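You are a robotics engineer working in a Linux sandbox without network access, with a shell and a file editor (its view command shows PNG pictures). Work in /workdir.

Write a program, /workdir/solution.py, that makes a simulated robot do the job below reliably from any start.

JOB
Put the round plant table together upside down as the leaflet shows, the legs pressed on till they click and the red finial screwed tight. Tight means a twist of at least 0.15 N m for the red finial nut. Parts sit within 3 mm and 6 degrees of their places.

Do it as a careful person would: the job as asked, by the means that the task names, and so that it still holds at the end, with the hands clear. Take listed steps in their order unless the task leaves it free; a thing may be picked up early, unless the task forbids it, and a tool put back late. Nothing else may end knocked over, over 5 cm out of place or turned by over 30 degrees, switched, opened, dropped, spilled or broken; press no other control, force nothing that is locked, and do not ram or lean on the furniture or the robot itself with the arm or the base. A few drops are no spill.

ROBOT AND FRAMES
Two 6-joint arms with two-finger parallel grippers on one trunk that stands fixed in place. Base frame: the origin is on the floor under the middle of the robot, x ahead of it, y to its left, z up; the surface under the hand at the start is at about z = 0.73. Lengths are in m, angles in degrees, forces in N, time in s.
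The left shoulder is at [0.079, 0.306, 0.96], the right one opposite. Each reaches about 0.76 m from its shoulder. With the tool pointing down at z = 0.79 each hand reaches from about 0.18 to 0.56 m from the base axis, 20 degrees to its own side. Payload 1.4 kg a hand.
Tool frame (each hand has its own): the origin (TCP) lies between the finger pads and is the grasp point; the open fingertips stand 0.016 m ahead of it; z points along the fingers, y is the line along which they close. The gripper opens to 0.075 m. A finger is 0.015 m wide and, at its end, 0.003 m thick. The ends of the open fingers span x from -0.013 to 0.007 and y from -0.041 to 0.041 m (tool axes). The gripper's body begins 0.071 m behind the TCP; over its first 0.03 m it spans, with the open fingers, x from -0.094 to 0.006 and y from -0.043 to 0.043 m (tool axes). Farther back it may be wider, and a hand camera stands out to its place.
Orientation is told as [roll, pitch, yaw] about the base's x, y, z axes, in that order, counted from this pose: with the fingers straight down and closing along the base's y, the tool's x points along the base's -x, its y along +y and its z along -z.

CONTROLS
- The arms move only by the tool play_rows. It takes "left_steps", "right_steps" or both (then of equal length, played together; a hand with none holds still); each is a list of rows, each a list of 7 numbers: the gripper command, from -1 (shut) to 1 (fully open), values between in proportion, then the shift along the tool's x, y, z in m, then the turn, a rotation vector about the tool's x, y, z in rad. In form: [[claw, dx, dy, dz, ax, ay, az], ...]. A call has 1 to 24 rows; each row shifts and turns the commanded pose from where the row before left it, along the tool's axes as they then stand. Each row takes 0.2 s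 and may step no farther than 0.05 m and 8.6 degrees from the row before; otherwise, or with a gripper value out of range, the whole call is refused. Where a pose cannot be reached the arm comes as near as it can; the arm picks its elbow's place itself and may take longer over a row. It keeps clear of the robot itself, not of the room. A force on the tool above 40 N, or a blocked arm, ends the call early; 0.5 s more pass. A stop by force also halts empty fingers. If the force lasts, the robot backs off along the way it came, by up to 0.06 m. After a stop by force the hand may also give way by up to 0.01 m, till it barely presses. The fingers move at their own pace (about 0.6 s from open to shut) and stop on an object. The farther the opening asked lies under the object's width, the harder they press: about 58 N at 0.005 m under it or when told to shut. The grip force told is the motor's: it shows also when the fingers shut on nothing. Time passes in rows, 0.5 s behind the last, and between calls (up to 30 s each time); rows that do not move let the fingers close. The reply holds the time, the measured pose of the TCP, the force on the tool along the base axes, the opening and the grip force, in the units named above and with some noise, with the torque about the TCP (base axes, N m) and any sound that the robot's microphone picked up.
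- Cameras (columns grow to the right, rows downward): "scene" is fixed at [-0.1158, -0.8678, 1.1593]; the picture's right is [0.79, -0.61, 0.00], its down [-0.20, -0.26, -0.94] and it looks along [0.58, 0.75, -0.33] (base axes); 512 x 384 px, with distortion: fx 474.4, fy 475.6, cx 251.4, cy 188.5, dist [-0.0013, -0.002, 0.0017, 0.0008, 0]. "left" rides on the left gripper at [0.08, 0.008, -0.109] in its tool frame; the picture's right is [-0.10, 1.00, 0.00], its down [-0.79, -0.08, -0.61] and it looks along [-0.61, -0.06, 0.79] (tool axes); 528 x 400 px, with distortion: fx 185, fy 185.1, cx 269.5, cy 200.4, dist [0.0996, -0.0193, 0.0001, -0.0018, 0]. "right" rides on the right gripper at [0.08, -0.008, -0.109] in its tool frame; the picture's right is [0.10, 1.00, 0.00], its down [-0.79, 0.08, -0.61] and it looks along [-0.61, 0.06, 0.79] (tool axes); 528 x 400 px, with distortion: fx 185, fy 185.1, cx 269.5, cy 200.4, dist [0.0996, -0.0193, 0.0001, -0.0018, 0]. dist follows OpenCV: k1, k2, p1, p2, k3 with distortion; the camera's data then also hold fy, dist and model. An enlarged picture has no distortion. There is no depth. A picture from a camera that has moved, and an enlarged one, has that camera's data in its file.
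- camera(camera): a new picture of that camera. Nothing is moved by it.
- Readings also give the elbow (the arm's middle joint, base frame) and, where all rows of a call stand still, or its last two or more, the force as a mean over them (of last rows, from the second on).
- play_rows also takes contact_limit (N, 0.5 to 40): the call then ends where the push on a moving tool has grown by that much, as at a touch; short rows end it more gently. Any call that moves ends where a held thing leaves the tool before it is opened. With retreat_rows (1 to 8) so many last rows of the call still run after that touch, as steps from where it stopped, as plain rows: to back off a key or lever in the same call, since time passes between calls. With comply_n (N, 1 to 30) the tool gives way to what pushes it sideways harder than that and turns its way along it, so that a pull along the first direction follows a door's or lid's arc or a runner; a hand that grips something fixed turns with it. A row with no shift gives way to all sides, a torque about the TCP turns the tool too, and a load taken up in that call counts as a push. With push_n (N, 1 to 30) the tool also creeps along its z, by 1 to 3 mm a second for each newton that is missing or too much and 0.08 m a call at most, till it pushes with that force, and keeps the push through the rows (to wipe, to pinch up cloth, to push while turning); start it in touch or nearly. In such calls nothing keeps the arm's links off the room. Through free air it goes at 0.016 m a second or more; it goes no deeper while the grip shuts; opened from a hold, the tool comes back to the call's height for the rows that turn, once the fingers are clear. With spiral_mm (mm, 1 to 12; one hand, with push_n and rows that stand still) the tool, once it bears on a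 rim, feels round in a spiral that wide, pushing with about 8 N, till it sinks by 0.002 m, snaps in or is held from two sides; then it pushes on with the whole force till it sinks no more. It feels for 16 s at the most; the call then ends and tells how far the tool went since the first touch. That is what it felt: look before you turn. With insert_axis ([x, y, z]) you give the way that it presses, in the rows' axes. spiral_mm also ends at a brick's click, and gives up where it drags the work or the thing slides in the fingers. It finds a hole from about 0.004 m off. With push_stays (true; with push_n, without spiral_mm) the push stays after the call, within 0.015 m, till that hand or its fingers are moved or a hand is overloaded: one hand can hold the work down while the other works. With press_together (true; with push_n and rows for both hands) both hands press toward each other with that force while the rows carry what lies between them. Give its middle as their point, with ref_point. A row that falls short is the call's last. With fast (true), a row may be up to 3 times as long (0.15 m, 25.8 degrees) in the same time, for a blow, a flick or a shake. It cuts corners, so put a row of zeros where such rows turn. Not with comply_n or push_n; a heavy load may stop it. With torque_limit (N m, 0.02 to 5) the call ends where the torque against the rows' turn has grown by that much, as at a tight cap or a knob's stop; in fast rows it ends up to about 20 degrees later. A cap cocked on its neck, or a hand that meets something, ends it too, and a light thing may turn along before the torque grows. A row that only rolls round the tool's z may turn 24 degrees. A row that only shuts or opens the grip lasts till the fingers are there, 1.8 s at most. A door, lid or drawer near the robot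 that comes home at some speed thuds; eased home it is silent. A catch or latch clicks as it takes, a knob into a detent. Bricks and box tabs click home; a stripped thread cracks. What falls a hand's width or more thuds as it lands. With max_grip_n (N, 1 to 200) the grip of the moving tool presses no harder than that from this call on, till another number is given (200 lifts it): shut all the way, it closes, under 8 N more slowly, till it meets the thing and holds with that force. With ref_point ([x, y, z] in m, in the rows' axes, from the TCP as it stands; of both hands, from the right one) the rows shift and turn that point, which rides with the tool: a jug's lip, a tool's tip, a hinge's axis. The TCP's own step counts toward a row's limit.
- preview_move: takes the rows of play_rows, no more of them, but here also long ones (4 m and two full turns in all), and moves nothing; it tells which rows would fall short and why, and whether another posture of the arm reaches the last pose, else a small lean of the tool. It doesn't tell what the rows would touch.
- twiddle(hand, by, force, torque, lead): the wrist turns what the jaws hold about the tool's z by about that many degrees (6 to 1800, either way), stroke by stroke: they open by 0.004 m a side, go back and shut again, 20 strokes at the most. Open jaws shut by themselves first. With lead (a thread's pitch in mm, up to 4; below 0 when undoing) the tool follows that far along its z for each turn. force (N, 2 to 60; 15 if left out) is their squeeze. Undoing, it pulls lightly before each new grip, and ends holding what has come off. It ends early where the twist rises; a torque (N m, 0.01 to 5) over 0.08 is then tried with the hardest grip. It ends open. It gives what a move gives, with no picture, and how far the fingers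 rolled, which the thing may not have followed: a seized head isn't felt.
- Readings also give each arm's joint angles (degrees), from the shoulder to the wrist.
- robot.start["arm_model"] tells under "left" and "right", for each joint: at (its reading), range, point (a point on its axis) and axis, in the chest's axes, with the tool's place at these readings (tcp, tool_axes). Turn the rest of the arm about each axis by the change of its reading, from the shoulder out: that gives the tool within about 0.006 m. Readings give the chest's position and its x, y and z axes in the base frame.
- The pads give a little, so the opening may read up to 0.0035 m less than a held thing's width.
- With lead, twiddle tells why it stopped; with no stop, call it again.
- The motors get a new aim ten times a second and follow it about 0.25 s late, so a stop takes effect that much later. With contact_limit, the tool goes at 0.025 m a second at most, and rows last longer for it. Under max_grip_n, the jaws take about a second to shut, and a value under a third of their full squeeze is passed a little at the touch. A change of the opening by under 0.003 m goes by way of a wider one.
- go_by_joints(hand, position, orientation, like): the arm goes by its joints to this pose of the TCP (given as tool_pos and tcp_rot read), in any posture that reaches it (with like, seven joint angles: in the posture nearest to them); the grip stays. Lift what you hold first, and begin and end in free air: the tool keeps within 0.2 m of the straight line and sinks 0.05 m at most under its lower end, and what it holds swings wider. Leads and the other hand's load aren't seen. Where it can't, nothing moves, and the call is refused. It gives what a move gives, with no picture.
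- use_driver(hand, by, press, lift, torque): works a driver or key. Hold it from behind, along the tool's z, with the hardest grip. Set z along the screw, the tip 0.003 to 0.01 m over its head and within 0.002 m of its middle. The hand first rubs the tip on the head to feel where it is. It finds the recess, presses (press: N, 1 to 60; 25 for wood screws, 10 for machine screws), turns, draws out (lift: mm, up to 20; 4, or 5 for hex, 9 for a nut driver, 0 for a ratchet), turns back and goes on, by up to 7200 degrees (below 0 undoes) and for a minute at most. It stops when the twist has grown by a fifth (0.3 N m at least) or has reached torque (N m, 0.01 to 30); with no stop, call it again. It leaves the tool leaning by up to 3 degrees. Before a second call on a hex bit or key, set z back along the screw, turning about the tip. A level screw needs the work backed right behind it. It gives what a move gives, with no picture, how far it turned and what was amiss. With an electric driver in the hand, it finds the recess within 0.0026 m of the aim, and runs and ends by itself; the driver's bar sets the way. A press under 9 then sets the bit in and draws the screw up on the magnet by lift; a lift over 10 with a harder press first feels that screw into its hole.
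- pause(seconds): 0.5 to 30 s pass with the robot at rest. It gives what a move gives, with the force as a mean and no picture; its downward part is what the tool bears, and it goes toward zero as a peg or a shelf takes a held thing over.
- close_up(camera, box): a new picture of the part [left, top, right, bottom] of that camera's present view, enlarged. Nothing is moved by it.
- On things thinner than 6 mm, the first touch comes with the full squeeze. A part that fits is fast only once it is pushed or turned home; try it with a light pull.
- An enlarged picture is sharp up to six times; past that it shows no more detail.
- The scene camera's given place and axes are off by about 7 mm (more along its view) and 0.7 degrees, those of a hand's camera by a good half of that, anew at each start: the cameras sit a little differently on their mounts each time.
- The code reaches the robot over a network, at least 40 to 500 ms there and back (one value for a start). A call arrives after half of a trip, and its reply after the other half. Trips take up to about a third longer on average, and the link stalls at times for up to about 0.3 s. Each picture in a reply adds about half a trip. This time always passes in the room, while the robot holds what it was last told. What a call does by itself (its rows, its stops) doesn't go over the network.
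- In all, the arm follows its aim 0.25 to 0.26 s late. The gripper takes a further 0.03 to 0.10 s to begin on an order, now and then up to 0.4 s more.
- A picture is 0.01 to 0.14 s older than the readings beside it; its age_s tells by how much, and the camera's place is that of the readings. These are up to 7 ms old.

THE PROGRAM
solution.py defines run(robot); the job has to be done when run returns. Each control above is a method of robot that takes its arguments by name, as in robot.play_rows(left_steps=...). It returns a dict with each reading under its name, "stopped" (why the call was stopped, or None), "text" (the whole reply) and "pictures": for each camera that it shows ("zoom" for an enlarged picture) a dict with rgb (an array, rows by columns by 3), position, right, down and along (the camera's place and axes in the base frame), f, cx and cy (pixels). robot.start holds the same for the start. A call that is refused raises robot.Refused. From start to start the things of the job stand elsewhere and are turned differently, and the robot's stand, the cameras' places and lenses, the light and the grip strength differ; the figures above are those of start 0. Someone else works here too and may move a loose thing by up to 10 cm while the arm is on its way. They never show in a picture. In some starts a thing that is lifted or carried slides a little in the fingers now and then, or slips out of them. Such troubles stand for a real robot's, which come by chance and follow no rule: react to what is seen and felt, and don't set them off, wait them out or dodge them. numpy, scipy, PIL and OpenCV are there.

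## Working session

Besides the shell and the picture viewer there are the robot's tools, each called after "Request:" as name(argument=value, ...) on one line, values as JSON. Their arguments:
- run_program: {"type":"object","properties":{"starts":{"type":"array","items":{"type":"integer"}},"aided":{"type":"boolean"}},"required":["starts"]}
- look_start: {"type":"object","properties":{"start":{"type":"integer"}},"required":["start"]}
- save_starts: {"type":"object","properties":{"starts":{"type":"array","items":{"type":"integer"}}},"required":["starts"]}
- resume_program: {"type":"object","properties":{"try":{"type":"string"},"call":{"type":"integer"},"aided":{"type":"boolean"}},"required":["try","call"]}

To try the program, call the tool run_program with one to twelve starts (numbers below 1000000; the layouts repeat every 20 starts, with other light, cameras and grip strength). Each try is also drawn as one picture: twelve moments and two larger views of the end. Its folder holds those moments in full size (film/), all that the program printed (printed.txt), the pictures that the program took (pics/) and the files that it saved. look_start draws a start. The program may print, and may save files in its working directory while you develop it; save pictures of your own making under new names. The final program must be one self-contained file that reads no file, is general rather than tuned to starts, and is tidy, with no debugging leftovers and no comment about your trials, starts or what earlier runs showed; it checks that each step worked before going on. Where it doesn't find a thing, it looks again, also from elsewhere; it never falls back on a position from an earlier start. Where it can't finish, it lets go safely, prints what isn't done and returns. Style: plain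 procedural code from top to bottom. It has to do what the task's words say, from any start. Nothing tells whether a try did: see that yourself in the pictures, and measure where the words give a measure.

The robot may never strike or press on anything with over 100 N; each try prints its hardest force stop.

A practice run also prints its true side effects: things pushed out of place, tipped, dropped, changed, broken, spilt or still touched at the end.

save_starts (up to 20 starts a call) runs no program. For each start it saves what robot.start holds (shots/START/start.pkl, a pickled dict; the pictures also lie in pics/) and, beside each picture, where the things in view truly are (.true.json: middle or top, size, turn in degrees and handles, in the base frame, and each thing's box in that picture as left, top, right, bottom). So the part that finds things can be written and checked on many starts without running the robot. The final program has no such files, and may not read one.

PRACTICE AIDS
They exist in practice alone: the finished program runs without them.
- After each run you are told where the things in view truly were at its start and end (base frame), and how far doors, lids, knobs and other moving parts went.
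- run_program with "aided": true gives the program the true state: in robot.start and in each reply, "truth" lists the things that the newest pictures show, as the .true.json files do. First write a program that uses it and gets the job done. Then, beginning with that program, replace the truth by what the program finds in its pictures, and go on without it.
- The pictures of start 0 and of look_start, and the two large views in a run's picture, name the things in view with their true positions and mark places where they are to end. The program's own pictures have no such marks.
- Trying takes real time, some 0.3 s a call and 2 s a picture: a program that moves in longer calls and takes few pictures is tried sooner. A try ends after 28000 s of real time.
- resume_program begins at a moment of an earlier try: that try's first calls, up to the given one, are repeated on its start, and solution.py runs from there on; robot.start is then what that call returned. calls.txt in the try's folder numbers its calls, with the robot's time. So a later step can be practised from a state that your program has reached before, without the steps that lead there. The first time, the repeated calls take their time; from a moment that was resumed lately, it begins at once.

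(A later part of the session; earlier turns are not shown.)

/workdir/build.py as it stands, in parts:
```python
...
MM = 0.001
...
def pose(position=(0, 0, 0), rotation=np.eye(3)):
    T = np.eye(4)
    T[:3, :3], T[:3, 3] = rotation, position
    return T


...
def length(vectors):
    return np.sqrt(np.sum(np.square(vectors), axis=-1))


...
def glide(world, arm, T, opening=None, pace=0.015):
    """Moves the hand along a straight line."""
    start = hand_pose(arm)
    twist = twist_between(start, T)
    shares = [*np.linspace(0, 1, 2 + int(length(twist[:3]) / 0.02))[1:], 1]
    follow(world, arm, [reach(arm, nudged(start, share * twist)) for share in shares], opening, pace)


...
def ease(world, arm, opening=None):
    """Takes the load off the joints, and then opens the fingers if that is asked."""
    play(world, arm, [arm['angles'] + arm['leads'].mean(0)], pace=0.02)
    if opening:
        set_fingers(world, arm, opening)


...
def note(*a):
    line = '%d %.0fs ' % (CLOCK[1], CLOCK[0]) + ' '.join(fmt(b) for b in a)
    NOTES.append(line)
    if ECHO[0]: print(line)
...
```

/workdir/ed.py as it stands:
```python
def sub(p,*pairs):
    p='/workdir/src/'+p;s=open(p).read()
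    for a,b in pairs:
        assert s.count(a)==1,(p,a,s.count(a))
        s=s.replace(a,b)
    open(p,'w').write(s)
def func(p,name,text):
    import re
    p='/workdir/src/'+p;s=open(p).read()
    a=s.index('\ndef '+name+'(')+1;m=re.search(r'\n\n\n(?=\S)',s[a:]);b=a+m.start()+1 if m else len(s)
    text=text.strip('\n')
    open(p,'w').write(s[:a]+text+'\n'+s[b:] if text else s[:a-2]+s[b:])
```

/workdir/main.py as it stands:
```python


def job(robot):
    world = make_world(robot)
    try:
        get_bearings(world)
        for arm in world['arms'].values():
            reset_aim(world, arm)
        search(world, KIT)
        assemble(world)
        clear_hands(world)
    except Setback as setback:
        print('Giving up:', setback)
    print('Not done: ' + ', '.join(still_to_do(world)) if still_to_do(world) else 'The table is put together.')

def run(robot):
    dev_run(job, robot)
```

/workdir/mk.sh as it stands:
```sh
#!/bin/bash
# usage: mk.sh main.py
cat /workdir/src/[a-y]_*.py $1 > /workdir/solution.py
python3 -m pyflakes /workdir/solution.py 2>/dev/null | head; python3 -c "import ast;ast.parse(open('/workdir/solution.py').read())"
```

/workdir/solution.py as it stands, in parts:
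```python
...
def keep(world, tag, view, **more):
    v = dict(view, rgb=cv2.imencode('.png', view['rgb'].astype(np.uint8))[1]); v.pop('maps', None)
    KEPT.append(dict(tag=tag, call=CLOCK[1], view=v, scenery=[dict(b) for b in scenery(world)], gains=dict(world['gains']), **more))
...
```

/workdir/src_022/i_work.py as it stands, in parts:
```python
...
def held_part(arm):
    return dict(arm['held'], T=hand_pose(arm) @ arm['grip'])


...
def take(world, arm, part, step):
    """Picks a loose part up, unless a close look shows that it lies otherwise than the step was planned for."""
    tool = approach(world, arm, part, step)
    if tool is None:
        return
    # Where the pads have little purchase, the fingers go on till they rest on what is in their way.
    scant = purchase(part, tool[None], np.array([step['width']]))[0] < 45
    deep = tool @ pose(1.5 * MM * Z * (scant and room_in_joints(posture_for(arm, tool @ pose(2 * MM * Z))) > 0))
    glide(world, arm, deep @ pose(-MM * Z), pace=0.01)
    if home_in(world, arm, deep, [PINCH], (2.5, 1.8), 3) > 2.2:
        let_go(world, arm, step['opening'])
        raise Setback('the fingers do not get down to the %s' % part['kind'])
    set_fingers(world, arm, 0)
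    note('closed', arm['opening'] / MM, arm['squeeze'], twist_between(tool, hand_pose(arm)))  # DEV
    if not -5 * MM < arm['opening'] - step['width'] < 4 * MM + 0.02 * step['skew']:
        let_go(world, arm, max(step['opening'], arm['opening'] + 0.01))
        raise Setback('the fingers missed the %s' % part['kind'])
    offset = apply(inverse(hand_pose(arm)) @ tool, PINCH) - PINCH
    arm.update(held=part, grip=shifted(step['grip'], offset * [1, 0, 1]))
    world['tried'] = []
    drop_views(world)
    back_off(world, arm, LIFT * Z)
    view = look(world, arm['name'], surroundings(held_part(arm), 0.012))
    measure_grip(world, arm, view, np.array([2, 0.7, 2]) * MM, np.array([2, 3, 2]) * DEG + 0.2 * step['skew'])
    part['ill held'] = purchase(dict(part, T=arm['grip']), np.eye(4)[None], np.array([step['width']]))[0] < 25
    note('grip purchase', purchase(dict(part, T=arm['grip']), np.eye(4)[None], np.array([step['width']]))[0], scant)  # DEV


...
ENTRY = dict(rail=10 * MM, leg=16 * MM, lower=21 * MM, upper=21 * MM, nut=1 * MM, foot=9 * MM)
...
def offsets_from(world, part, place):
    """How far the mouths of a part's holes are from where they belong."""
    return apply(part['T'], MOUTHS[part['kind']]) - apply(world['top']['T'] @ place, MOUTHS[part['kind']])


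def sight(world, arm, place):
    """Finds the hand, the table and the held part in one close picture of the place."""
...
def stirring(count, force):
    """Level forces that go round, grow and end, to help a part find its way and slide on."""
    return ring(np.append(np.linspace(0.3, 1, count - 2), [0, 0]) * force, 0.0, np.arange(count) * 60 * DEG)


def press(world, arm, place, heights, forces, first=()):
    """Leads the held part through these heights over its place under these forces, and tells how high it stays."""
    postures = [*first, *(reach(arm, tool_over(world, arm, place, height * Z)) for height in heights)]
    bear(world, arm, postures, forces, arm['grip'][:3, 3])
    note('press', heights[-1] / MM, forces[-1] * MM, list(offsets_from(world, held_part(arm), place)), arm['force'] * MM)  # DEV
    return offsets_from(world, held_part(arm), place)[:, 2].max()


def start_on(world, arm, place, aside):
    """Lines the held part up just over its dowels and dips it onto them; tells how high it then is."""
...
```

```bash
cd /workdir && cat ed.py && python3 - <<'EOF'
from ed import *
sub('src/i_work.py', ("glide(world, arm, deep @ pose(-MM * Z), pace=0.01)", "glide(world, arm, deep @ pose(-MM * Z), pace=0.005)"))
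func('src/i_work.py', 'seat', '''def press_home(world, arm, place, height):
    """Presses the held part down from this height, harder if need be; tells if it then has clicked or is seen to sit."""
    part = arm['held']
    height = press(world, arm, place, np.array([2, 1, 0, 0, 0]) * height / 3, np.array([1, 2, 3, 5, 5])[:, None] * -Z)
    for force in (7, 10):
        if 'clicked' in part if part['kind'] == 'leg' else height < 0.5 * MM:
            break
        height = press(world, arm, place, [0] * 10, stirring(10, 2) - force * Z)
    if part['kind'] == 'leg':
        return 'clicked' in part
    ease(world, arm)
    sight(world, arm, place)
    note('final', part['kind'], list(offsets_from(world, held_part(arm), place)))  # DEV
    return length(offsets_from(world, held_part(arm), place) + 0.7 * MM * Z).max() < 2.8 * MM


def seat(world, arm, place, aside):
    """One try at putting the held part on its dowels or tenons and pressing it home; tells if it then sits."""
    entry = ENTRY[arm['held']['kind']]
    height = start_on(world, arm, place, aside)
    if abs(height - entry) < 3.5 * MM:
        height = press(world, arm, place, [entry - 4 * MM] * 14, stirring(14, 2.2) - Z)
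    for _ in range(2):
        if height > entry - 3.5 * MM:
            break
        if press_home(world, arm, place, height):
            return True
        height = offsets_from(world, held_part(arm), place)[:, 2].max()
    return False
''')
EOF
./mk.sh main.py; cat src/h_watch.py src/e_look.py
```

```text
def sub(p,*pairs):
    p='/workdir/src/'+p;s=open(p).read()
    for a,b in pairs:
        assert s.count(a)==1,(p,a,s.count(a))
        s=s.replace(a,b)
    open(p,'w').write(s)
def func(p,name,text):
    import re
    p='/workdir/src/'+p;s=open(p).read()
    a=s.index('\ndef '+name+'(')+1;m=re.search(r'\n\n\n(?=\S)',s[a:]);b=a+m.start()+1 if m else len(s)
    text=text.strip('\n')
    open(p,'w').write(s[:a]+text+'\n'+s[b:] if text else s[:a-2]+s[b:])


# ------------------------------------------------------------------------------------ keeping track of the loose parts

def loose_parts(world):
    return [part for part in resting_parts(world) if 'place' not in part]


def drop_views(world):
    """Discards the pictures that the search goes by, since things have moved."""
    world.update(views=[], mistaken=[])


def forget(world, part):
    """Strikes a part that is not where it was thought to be: either it has been moved, or it never was there."""
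    note('forget', part['kind'], part['T'], 'measured' in part)  # DEV
    world.update(parts=without(world['parts'], part), mistaken=world['mistaken'] + [part])
    if 'measured' in part:
        drop_views(world)


def has_gone(world, view, part):
    """Whether a view plainly shows the part's place without the part."""
    inner, others = middle_of(part) + 0.7 * (points_of(part) - middle_of(part)), without(scenery(world), part)
    seen = in_sight(view, inner, others)
    shown = read_map(view, material_maps(world, view)[MATERIALS[part['kind']]], project(view, inner[seen]))
    return (seen.mean() > 0.7 and resolution(view, middle_of(part)) > 0.5 and shown.mean() < -0.7
            and fit_part(world, [view], part, spread(3 * MM, 2 * DEG), 0.004, others)['share'] < 0.55)


def observe(world, arm):
    """Takes a picture with a hand's camera, finds the hand by it and brings the list of loose parts up to date."""
    view = look(world, arm['name'])
    if locate_hand(world, arm, [view]):
        for part in loose_parts(world):
            if has_gone(world, view, part):
                forget(world, part)
        world['views'] = world['views'][-9:] + [view]
    return view


def go_and_look(world, points, worth):
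    """Observes the points from the best place that a hand's camera can get to; tells the arm, if there is one."""
    offers = [(*vantage(world, arm, points, worth), arm) for arm in world['arms'].values()]
    for value, goal, arm in sorted(offers, key=lambda offer: -offer[0]):
        with suppress(Setback):
            if value:
                travel(world, arm, goal, None if arm['held'] else 0.02)
                observe(world, arm)
                return arm


def tilted(part, vector):
    """A copy of the part, turned about its middle."""
    centre = pose(MIDDLES[part['kind']])
    return dict(part, T=nudged(part['T'] @ centre, np.concatenate([[0, 0, 0], vector])) @ inverse(centre))


def rivals(world, view, part, others):
    """Other poses that a part may have near its own: those that its colour suggests, and leaning ones."""
    kind, steps = part['kind'], np.arange(-45, 46, 3) * MM
    grid = ground_under(world, middle_of(part) + np.stack(np.meshgrid(steps, steps, [0]), -1).reshape(-1, 3))
    shown = unexplained(world, view, MATERIALS[kind], [body for body in others if body.get('kind') in POINTS])
    found = [make_body(kind, T) for stance in STANCES[kind] for T in propose_poses([view], [shown], grid, kind, stance)[:1]]
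    if kind in SMALL:
        leans = [*ring(30 * DEG, 0.0, np.arange(4) * 90 * DEG), *ring(90 * DEG, 0.0, np.arange(4) * 45 * DEG)]
        return found + [tilted(first, lean) for first in found[:1] for lean in leans]
    return found + [tilted(first, lean * DEG * first['T'][:3, 0]) for first in found[:1] for lean in (-15, 15)]


def surroundings(part, margin):
    return points_of(part) + margin * unit(points_of(part) - middle_of(part))


def measure_part(world, view, part):
    """The best fit of a resting part in a close view, from near where it is thought to be."""
    others = without(scenery(world), part)

    def likelihood(fit):
        return fit['merit'] + 0.04 * fit['T'][:3, 2] @ part['T'][:3, 2] - length(middle_of(fit) - middle_of(part))

    fits = [fit_resting(world, [view], part, freedom(part), others)]
    if fits[0]['share'] - fits[0]['spill'] < 0.88 or not fits[0]['good'] or fits[0]['seen'] < 0.95:
        for guess in [part] + rivals(world, view, part, others):
            fits += [fit_resting(world, [view], guess, information, others) for information in (freedom(guess), LOOSE)]
    best = max(fits, key=lambda fit: likelihood(fit) - 0.4 * min(fit['holes'], 0))
    # The outline alone tells neither which side is up nor one stretcher from the other.
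    alike = [tilted(best, np.pi * best['T'][:3, 0])]
    if part['kind'] in TWINS and not any(other['kind'] in TWINS for other in landmarks(world)):
        alike += [make_body(TWINS[part['kind']], guess['T']) for guess in (best, alike[0])]
    fits += [fit_resting(world, [view], guess, freedom(guess), others) for guess in alike]
    best = max(fits, key=likelihood)
    note('examine', part['kind'], part['T'], '->', best['kind'], best['T'], *[best[k] for k in ('good', 'share', 'count', 'colour', 'spill', 'seen', 'holes')], [f['merit'] for f in fits])  # DEV
    keep(world, 'examine', view, part=dict(part), best=best)  # DEV
    return best


def is_listed(world, part):
    return any(part is other for other in world['parts'])


def examine(world, arm, part):
    """Measures a loose part closely from where the hand stands, and tells if it is there."""
    if not is_listed(world, part):
        return False
    view = look(world, arm['name'], surroundings(part, 0.012))
    locate_hand(world, arm, [view])
    fit = measure_part(world, view, part)
    if fit['good']:
        for other in loose_parts(world):
            if other['kind'] == fit['kind'] != part['kind']:
                other.update(make_body(part['kind'], other['T']))
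        part.update(fit, measured=True)
    return fit['good']


def review(world, part):
    """Measures a loose part from where a hand stands or else from where it is seen best; strikes it if it is not there."""
    points = points_of(part)[::4]

    def quality(arm):
        view = place_view(world, dict(world['lenses'][arm['name']]))
        seen = in_sight(view, points, without(scenery(world), part))
        return sight_quality(view['T'][:3, 3], middle_of(part)) * (seen.mean() > 0.9)

    arm = max(world['arms'].values(), key=quality)
    if not is_listed(world, part) or quality(arm) > 0.4 and examine(world, arm, part):
        return
    arm = go_and_look(world, points, lambda seen: seen.mean(-1) + seen.min(-1)) or arm
    if is_listed(world, part) and not examine(world, arm, part):
        forget(world, part)


def search(world, kinds):
    """Looks the bench over from ever new places till all parts of these kinds are found or no view is worth taking."""
    cells = bench_grid(world, 0.035) + 0.012 * Z
    cells = cells[distances(world['fixtures'], cells + 0.04 * Z) > 0]
    near = np.all(np.abs(apply(inverse(world['board']['T']), cells))[:, :2] < (0.22, 0.47), 1)
    weights, known = np.where(near, 1.0, 0.25), np.zeros(len(cells))
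    for _ in range(14):
        if not any(view['camera'] == 'scene' for view in world['views']):
            for arm in world['arms'].values():
                observe(world, arm)
            world['views'].append(look(world, 'scene'))
        for view in world['views']:
            if view['camera'] != 'scene':
                known = np.maximum(known, in_sight(view, cells, scenery(world)) * sight_quality(view['T'][:3, 3], cells))
        find_parts(world, world['views'])
        unseen = [box('hand', (-200, 300), (-480, 480), (0, 166))]
        world['unknown'] = [dict(solids=unseen, T=world['board']['T'])] * ('leg' in missing_kinds(world))
        for part in [part for part in loose_parts(world) if 'measured' not in part]:
            review(world, part)
        note('search', missing_kinds(world))  # DEV
        if not set(kinds) & set(missing_kinds(world)):
            break
        if not go_and_look(world, cells, lambda seen: np.maximum(seen - 0.8 * known, 0) ** 2 @ weights):
            break
    world['unknown'] = []
    drop_views(world)


# -------------------------------------------------------------------------------------- finding the board and hands

def place_view(world, view):
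    """Sets a view's camera where it truly is, and notes the hands that may hide things in it."""
    arm = world['arms'].get(view['camera'])
    if arm:
        T = hand_pose(arm)
        own = hand_bodies(T, arm['opening']) + ([dict(arm['held'], T=T @ arm['grip'])] if arm['held'] else [])
        view.update(T=T @ arm['mount'], hands=own + arm_bodies(other_arm(world, arm)))
    else:
        view.update(T=world['scene'], hands=[body for arm in world['arms'].values() for body in arm_bodies(arm)])
    return view


def look(world, camera, points=None):
    """A new picture; with points, enlarged to just show them."""
    whole = place_view(world, dict(world['lenses'][camera]))
    if points is None:
        picture = world['robot'].camera(camera=camera)['pictures'][camera]
    else:
        pixels = project(whole, points).clip(0, whole['size'])
        least = max(1 / 6, resolution(whole, points).mean() / 3)
        half = whole['size'] * np.clip((np.ptp(pixels, axis=0) + 16) / whole['size'], least, 1).max() / 2
        middle = np.clip((pixels.min(0) + pixels.max(0)) / 2, half, whole['size'] - half)
        frame = [int(round(edge)) for edge in (*(middle - half), *(middle + half))]
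        picture = world['robot'].close_up(camera=camera, box=frame)['pictures']['zoom']
    return place_view(world, dict(make_view(picture), camera=camera))


def search_steps(reach):
    """Ever shorter reaches (px) for a fit whose first guess may be off by this much."""
    reaches = [float(np.clip(reach, 4, 70))]
    while reaches[-1] > 3:
        reaches.append(max(3.0, reaches[-1] / 2.3))
    return reaches


def landmarks(world):
    return [world['board'], world['top']] + [part for part in resting_parts(world) if 'place' in part]


def fit_camera(world, views, T, information, reach, start=None):
    """Where the frame T, on which the views' camera rides, truly is, judged by the board and what is built on it."""
    known = landmarks(world)
    fit = fit_pose(views, known, without(scenery(world), *known), T, information, search_steps(reach), start)
    return dict(fit, T=nudged(T @ inverse(fit['T']) @ T, np.zeros(6)))


def locate_hand(world, arm, views):
    """Corrects the arm's calibration by pictures of its camera, and the pictures' poses with it."""
    T, rates, random = hand_pose(arm), error_rates(arm), np.random.default_rng(0)
    doubt = rates @ arm['doubt'] @ rates.T
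    sway = np.sqrt(np.diag(doubt)[3:].max() + np.diag(doubt)[:3].max() / 0.2 ** 2)
    for widening in (1, 1.5, 1.5, 2, 2, 2, 2, 2, 3, 3) if sway > 1.2 * DEG else (1, 3):
        start = nudged(T, random.multivariate_normal(np.zeros(6), doubt * (widening - 1) * 2))
        reach = 3 * sway * np.sqrt(widening) * max(view['f'][0] for view in views)
        fit = fit_camera(world, views, T, np.linalg.inv(doubt) / widening ** 2, reach, start)
        note('locate', arm['name'], twist_between(T, fit['T']), fit['share'], fit['count'], sway / DEG)  # DEV
        if fit['share'] > (np.interp(sway / DEG, (0.6, 1.5), (0.58, 0.74)) if fit['count'] > 40 else 0.8) and fit['count'] > 14:
            arm['doubt'][30:, 30:] += (widening ** 2 - 1) * np.diag(ERROR_SPREAD[5] ** 2)
            learn_errors(arm, rates, fit['T'], fit['won'])
            for view in views:
                place_view(world, view)
            return True
    return False


def locate_top(world, view):
    """Follows the table's top, which has some play between its chocks, with all that is built on it."""
    built = landmarks(world)[1:]
    fit = fit_pose([view], built, without(scenery(world), *built), world['top']['T'],
                   spread((MM, MM, 0.01 * MM), (0.01 * DEG, 0.01 * DEG, 1.5 * DEG)),
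                   search_steps(3 * resolution(view, world['top']['T'][:3, 3])))
    note('top', twist_between(world['top']['T'], fit['T']), twist_between(world['board']['T'], fit['T']), fit['share'], fit['count'])  # DEV
    if fit['share'] > 0.6 and fit['count'] > 40:
        set_top(world, fit['T'])


def set_top(world, T):
    world['top']['T'] = level_pose(T, BENCH_Z + BOARD_HEIGHT)
    for part in landmarks(world)[2:]:
        part['T'] = world['top']['T'] @ part['place']


def fit_mount(arm, view):
    """Learns from a picture of the open fingers how the camera sits on the hand."""
    T = view['T'] @ inverse(arm['mount'])
    roots = project(view, apply(T, [0.0065, 0, -0.042]))
    fit = fit_pose([dict(view, size=np.minimum(view['size'], [np.inf, roots[1]]), hands=[])],
                   hand_bodies(T, FULL_OPENING)[:2], [], T, spread(4 * MM, 0.4 * DEG), search_steps(0.09 * view['f'][0]))
    note('mount', arm['name'], twist_between(np.eye(4), inverse(T) @ fit['T']), fit['share'])  # DEV
    if fit['share'] > 0.7:
        arm['mount'] = inverse(fit['T']) @ view['T']
    return fit['share'] > 0.7


def find_board(world, view):
    """Finds the felt board with the round top on it in a view, and returns the camera's pose in the board's frame."""
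    cell = 0.01
    xs, ys = np.meshgrid(np.arange(-0.3, 1.2, cell), np.arange(-1.2, 1.2, cell), indexing='ij')
    pixels = project(view, np.stack([xs, ys, np.full_like(xs, BENCH_Z + BOARD_HEIGHT)], -1))
    colours = sample(view, pixels)
    coolness = ((colours @ [-1, 0.5, 0.5] / (colours.sum(-1) + 30)).clip(-0.08, 0.01) + 0.035) * in_frame(view, pixels)
    offsets = np.stack(np.meshgrid(*[np.arange(-48, 49) * cell] * 2, [0], indexing='ij'), -1)[:, :, 0]
    guesses = []
    for yaw in np.arange(-90, 90, 3) * DEG:
        beyond = (np.abs(offsets @ turn(yaw * Z))[..., :2] - [0.15, 0.4]).max(-1)
        felt = (beyond < 0) & (length(offsets) > 0.12)
        wood = ~felt & (beyond < 0.05)
        match = cv2.filter2D(coolness, -1, felt / felt.sum() - wood / wood.sum(), borderType=cv2.BORDER_CONSTANT)
        guesses.append((match.max(), xs.flat[match.argmax()], ys.flat[match.argmax()], yaw))
    fits = []
    for (_, x, y, yaw), flip in itertools.product(sorted(guesses)[-3:], (0, np.pi)):
        set_board(world, pose((x, y, BENCH_Z), turn((yaw + flip) * Z)))
        fit = fit_camera(world, [view], view['T'], spread(0.03, 2 * DEG), 0.03 * view['f'][0])
        fits.append(dict(fit, T=inverse(world['board']['T']) @ fit['T']))
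    best = max(fits, key=lambda fit: fit['share'])
    return best['T'] if best['share'] > 0.55 and best['count'] > 60 else None


def set_board(world, T):
    world['board'], world['top'] = make_body('board', T), make_body('top', shifted(T, BOARD_HEIGHT * Z))


def level_pose(T, height):
    return pose((*T[:2, 3], height), turn(np.arctan2(T[1, 0], T[0, 0]) * Z))


def make_world(robot):
    start = robot.start
    lenses = {name: dict(make_view(picture), camera=name) for name, picture in start['pictures'].items()}
    return dict(robot=robot, arms={name: make_arm(start, name) for name in HANDS}, lenses=lenses, parts=[],
                gains={}, views=[], mistaken=[], unknown=[], tried=[], random=np.random.default_rng(0),
                scene=lenses['scene']['T'], fixtures=[dict(solids=STAND, T=np.eye(4), berth=8 * MM)])


def get_bearings(world):
    """Finds the board and the true poses of the three cameras."""
    for attempt, name in enumerate(('scene', 'scene') + HANDS):
        first = look(world, name) if attempt else place_view(world, dict(world['lenses'][name]))
        camera = find_board(world, first)
        if camera is not None:
            break
    else:
        raise Setback('the parts board is not to be seen')
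    board = level_pose(first['T'] @ inverse(camera), BENCH_Z)
    set_board(world, board)
    offsets = []
    for arm in world['arms'].values():
        fit_mount(arm, place_view(world, dict(world['lenses'][arm['name']])))
        if hasattr(world['robot'], 'camera'):  # DEV
            fit_mount(arm, look(world, arm['name'], apply(hand_pose(arm), [(0.007, -0.06, -0.04), (0.007, 0.06, -0.04), (0.01, 0, 0.02)])))
        kept = dict(errors=arm['errors'].copy(), doubt=arm['doubt'].copy())
        if locate_hand(world, arm, [place_view(world, dict(world['lenses'][arm['name']]))]):
            offsets.append(twist_between(hand_pose(arm), arm['read'])[:3] * [1, 1, 0])
        arm.update(kept)
    set_board(world, shifted(board, np.mean(offsets or [0], 0)))
    if first['camera'] == 'scene':
        world['scene'] = world['board']['T'] @ camera
    views = [place_view(world, dict(lens)) for lens in world['lenses'].values()]
    views = [view for view in views if view['camera'] == 'scene' or locate_hand(world, world['arms'][view['camera']], [view])]
    for view in views:
        colour_balance(world, view)
    find_leaflet(world, views)
    world['views'] = viewsTraceback (most recent call last):
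  File "<stdin>", line 2, in <module>
  File "/workdir/ed.py", line 2, in sub
    p='/workdir/src/'+p;s=open(p).read()
                          ~~~~^^^
FileNotFoundError: [Errno 2] No such file or directory: '/workdir/src/src/i_work.py'
```

```bash
cd /workdir && python3 - <<'EOF'
from ed import *
sub('i_work.py', ("glide(world, arm, deep @ pose(-MM * Z), pace=0.01)", "glide(world, arm, deep @ pose(-MM * Z), pace=0.005)"))
func('i_work.py', 'seat', '''def press_home(world, arm, place, height):
    """Presses the held part down from this height, harder if need be; tells if it has clicked or is seen to sit."""
    part = arm['held']
    height = press(world, arm, place, np.array([2, 1, 0, 0, 0]) * height / 3, np.array([1, 2, 3, 5, 5])[:, None] * -Z)
    for force in (7, 10):
        if 'clicked' in part if part['kind'] == 'leg' else height < 0.5 * MM:
            break
        height = press(world, arm, place, [0] * 10, stirring(10, 2) - force * Z)
    if part['kind'] == 'leg':
        return 'clicked' in part
    ease(world, arm)
    sight(world, arm, place)
    note('final', part['kind'], list(offsets_from(world, held_part(arm), place)))  # DEV
    return length(offsets_from(world, held_part(arm), place) + 0.7 * MM * Z).max() < 2.8 * MM


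def seat(world, arm, place, aside):
    """One try at putting the held part on its dowels or tenons and pressing it home; tells if it then sits."""
    entry = ENTRY[arm['held']['kind']]
    height = start_on(world, arm, place, aside)
    if abs(height - entry) < 3.5 * MM:
        height = press(world, arm, place, [entry - 4 * MM] * 14, stirring(14, 2.2) - Z)
    for _ in range(2):
        if height > entry - 3.5 * MM:
            break
        if press_home(world, arm, place, height):
            return True
        height = offsets_from(world, held_part(arm), place)[:, 2].max()
    return False
''')
EOF
cat > final.py <<'EOF'
"""Builds the tidy solution.py from src/ (no dev lines)."""
import glob, re, subprocess, sys
out = []
for f in sorted(glob.glob('/workdir/src/[a-x]_*.py')):
    dedent = False
    for line in open(f).read().split('\n')[:-1]:
        if line.rstrip().endswith('# DEV'):
            dedent = line.strip().startswith('if hasattr')
            continue
        out.append(line[4:] if dedent else line)
        dedent = False
job = open('/workdir/main.py').read().split('\ndef run(')[0].replace('def job(', 'def run(')
text = '\n'.join(out) + '\n' + job.rstrip('\n') + '\n'
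path = sys.argv[1] if len(sys.argv) > 1 else '/workdir/solution.py'
open(path, 'w').write(text)
print(subprocess.run(['python3', '-m', 'pyflakes', path], capture_output=True, text=True))
lines = text.split('\n')
print(len(lines), 'lines; over 120:', sum(len(l) > 120 for l in lines), 'max', max(map(len, lines)))
for w in ('note(', 'keep(', 'DEV', 'pickle', 'truth', 'open('):
    print(w, len(re.findall(r'\b' + re.escape(w), text)), end='; ')
EOF
python3 final.py /tmp/final.py; ./mk.sh main.py; python3 -m pycodestyle --version; head -30 src/a_geom.py
```

```text
CompletedProcess(args=['python3', '-m', 'pyflakes', '/tmp/final.py'], returncode=1, stdout='', stderr='
python3.13: No module named pyflakes\n')
2198 lines; over 120: 43 max 140
note( 0; keep( 0; DEV 0; pickle 0; truth 0; open( 0; """Puts the round plant table together upside down, in the order of its leaflet.

Every part, the parts board and the hands have a solid model. Poses are found by fitting the edges of these models
to the pictures. The parts board is the reference: each picture of a hand camera tells where that hand truly is, and
this feeds a running calibration of the arm.
"""
import itertools
from contextlib import suppress

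import cv2
import numpy as np
from scipy.optimize import linprog
from scipy.sparse.csgraph import dijkstra
from scipy.spatial import ConvexHull

MM = 0.001
DEG = np.pi / 180
X, Y, Z = np.eye(3)
HANDS = ('left', 'right')


class Setback(Exception):
    """A step did not work out; the job goes on from what is seen then."""


class Stop(Setback):
    """The robot ended a move early."""
# ---------------------------------------------------------------------------------------------------------- poses
python3.13: No module named pycodestyle
```

```bash
cd /workdir && cat > lint.py <<'EOF'
import ast, builtins, symtable, sys
src = open(sys.argv[1]).read()
top = symtable.symtable(src, 'x', 'exec')
defined = {s.get_name() for s in top.get_symbols() if s.is_assigned() or s.is_imported() or s.is_namespace()}
used = set()
def walk(t):
    for s in t.get_symbols():
        if s.is_referenced() and (s.is_global() or t is top):
            used.add(s.get_name())
            if s.get_name() not in defined and not hasattr(builtins, s.get_name()):
                print('undefined', s.get_name(), 'in', t.get_name())
    for c in t.get_children(): walk(c)
walk(top)
print('unused globals:', sorted(defined - used - {'run'}))
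tree = ast.parse(src)
names = [n.name for n in tree.body if isinstance(n, ast.FunctionDef)]
print('duplicates:', {n for n in names if names.count(n) > 1})
for fn in tree.body:
    if isinstance(fn, ast.FunctionDef):
        st = {n.id for n in ast.walk(fn) if isinstance(n, ast.Name) and isinstance(n.ctx, ast.Store)} | {a.arg for a in fn.args.args}
        ld = {n.id for n in ast.walk(fn) if isinstance(n, ast.Name) and isinstance(n.ctx, ast.Load)}
        if st - ld - {'_'}: print('unused locals', fn.name, st - ld - {'_'})
        if len(sys.argv) > 2 and st & set(names): print('shadows', fn.name, st & set(names))
EOF
sed -i 's#python3 -m pyflakes /workdir/solution.py 2>/dev/null | head;#python3 /workdir/lint.py /workdir/solution.py | grep undefined;#' mk.sh
sed -i "s#print(subprocess.run(\['python3', '-m', 'pyflakes', path\], capture_output=True, text=True))#subprocess.run(['python3', '/workdir/lint.py', path, '-'])#" final.py
python3 final.py /tmp/final.py; ./mk.sh main.py
```

```text
unused globals: ['TENON_SPAN', 'finger']
duplicates: set()
shadows edge_candidates {'reach'}
shadows match_edges {'reach'}
shadows fit_pose {'reach'}
shadows distances {'reach'}
shadows search_steps {'reach'}
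shadows fit_camera {'reach'}
shadows locate_hand {'reach'}
shadows fit_part {'reach'}
shadows vantage {'ease'}
shadows start_on {'seat'}
2198 lines; over 120: 43 max 140
note( 0; keep( 0; DEV 0; pickle 0; truth 0; open( 0; 
```

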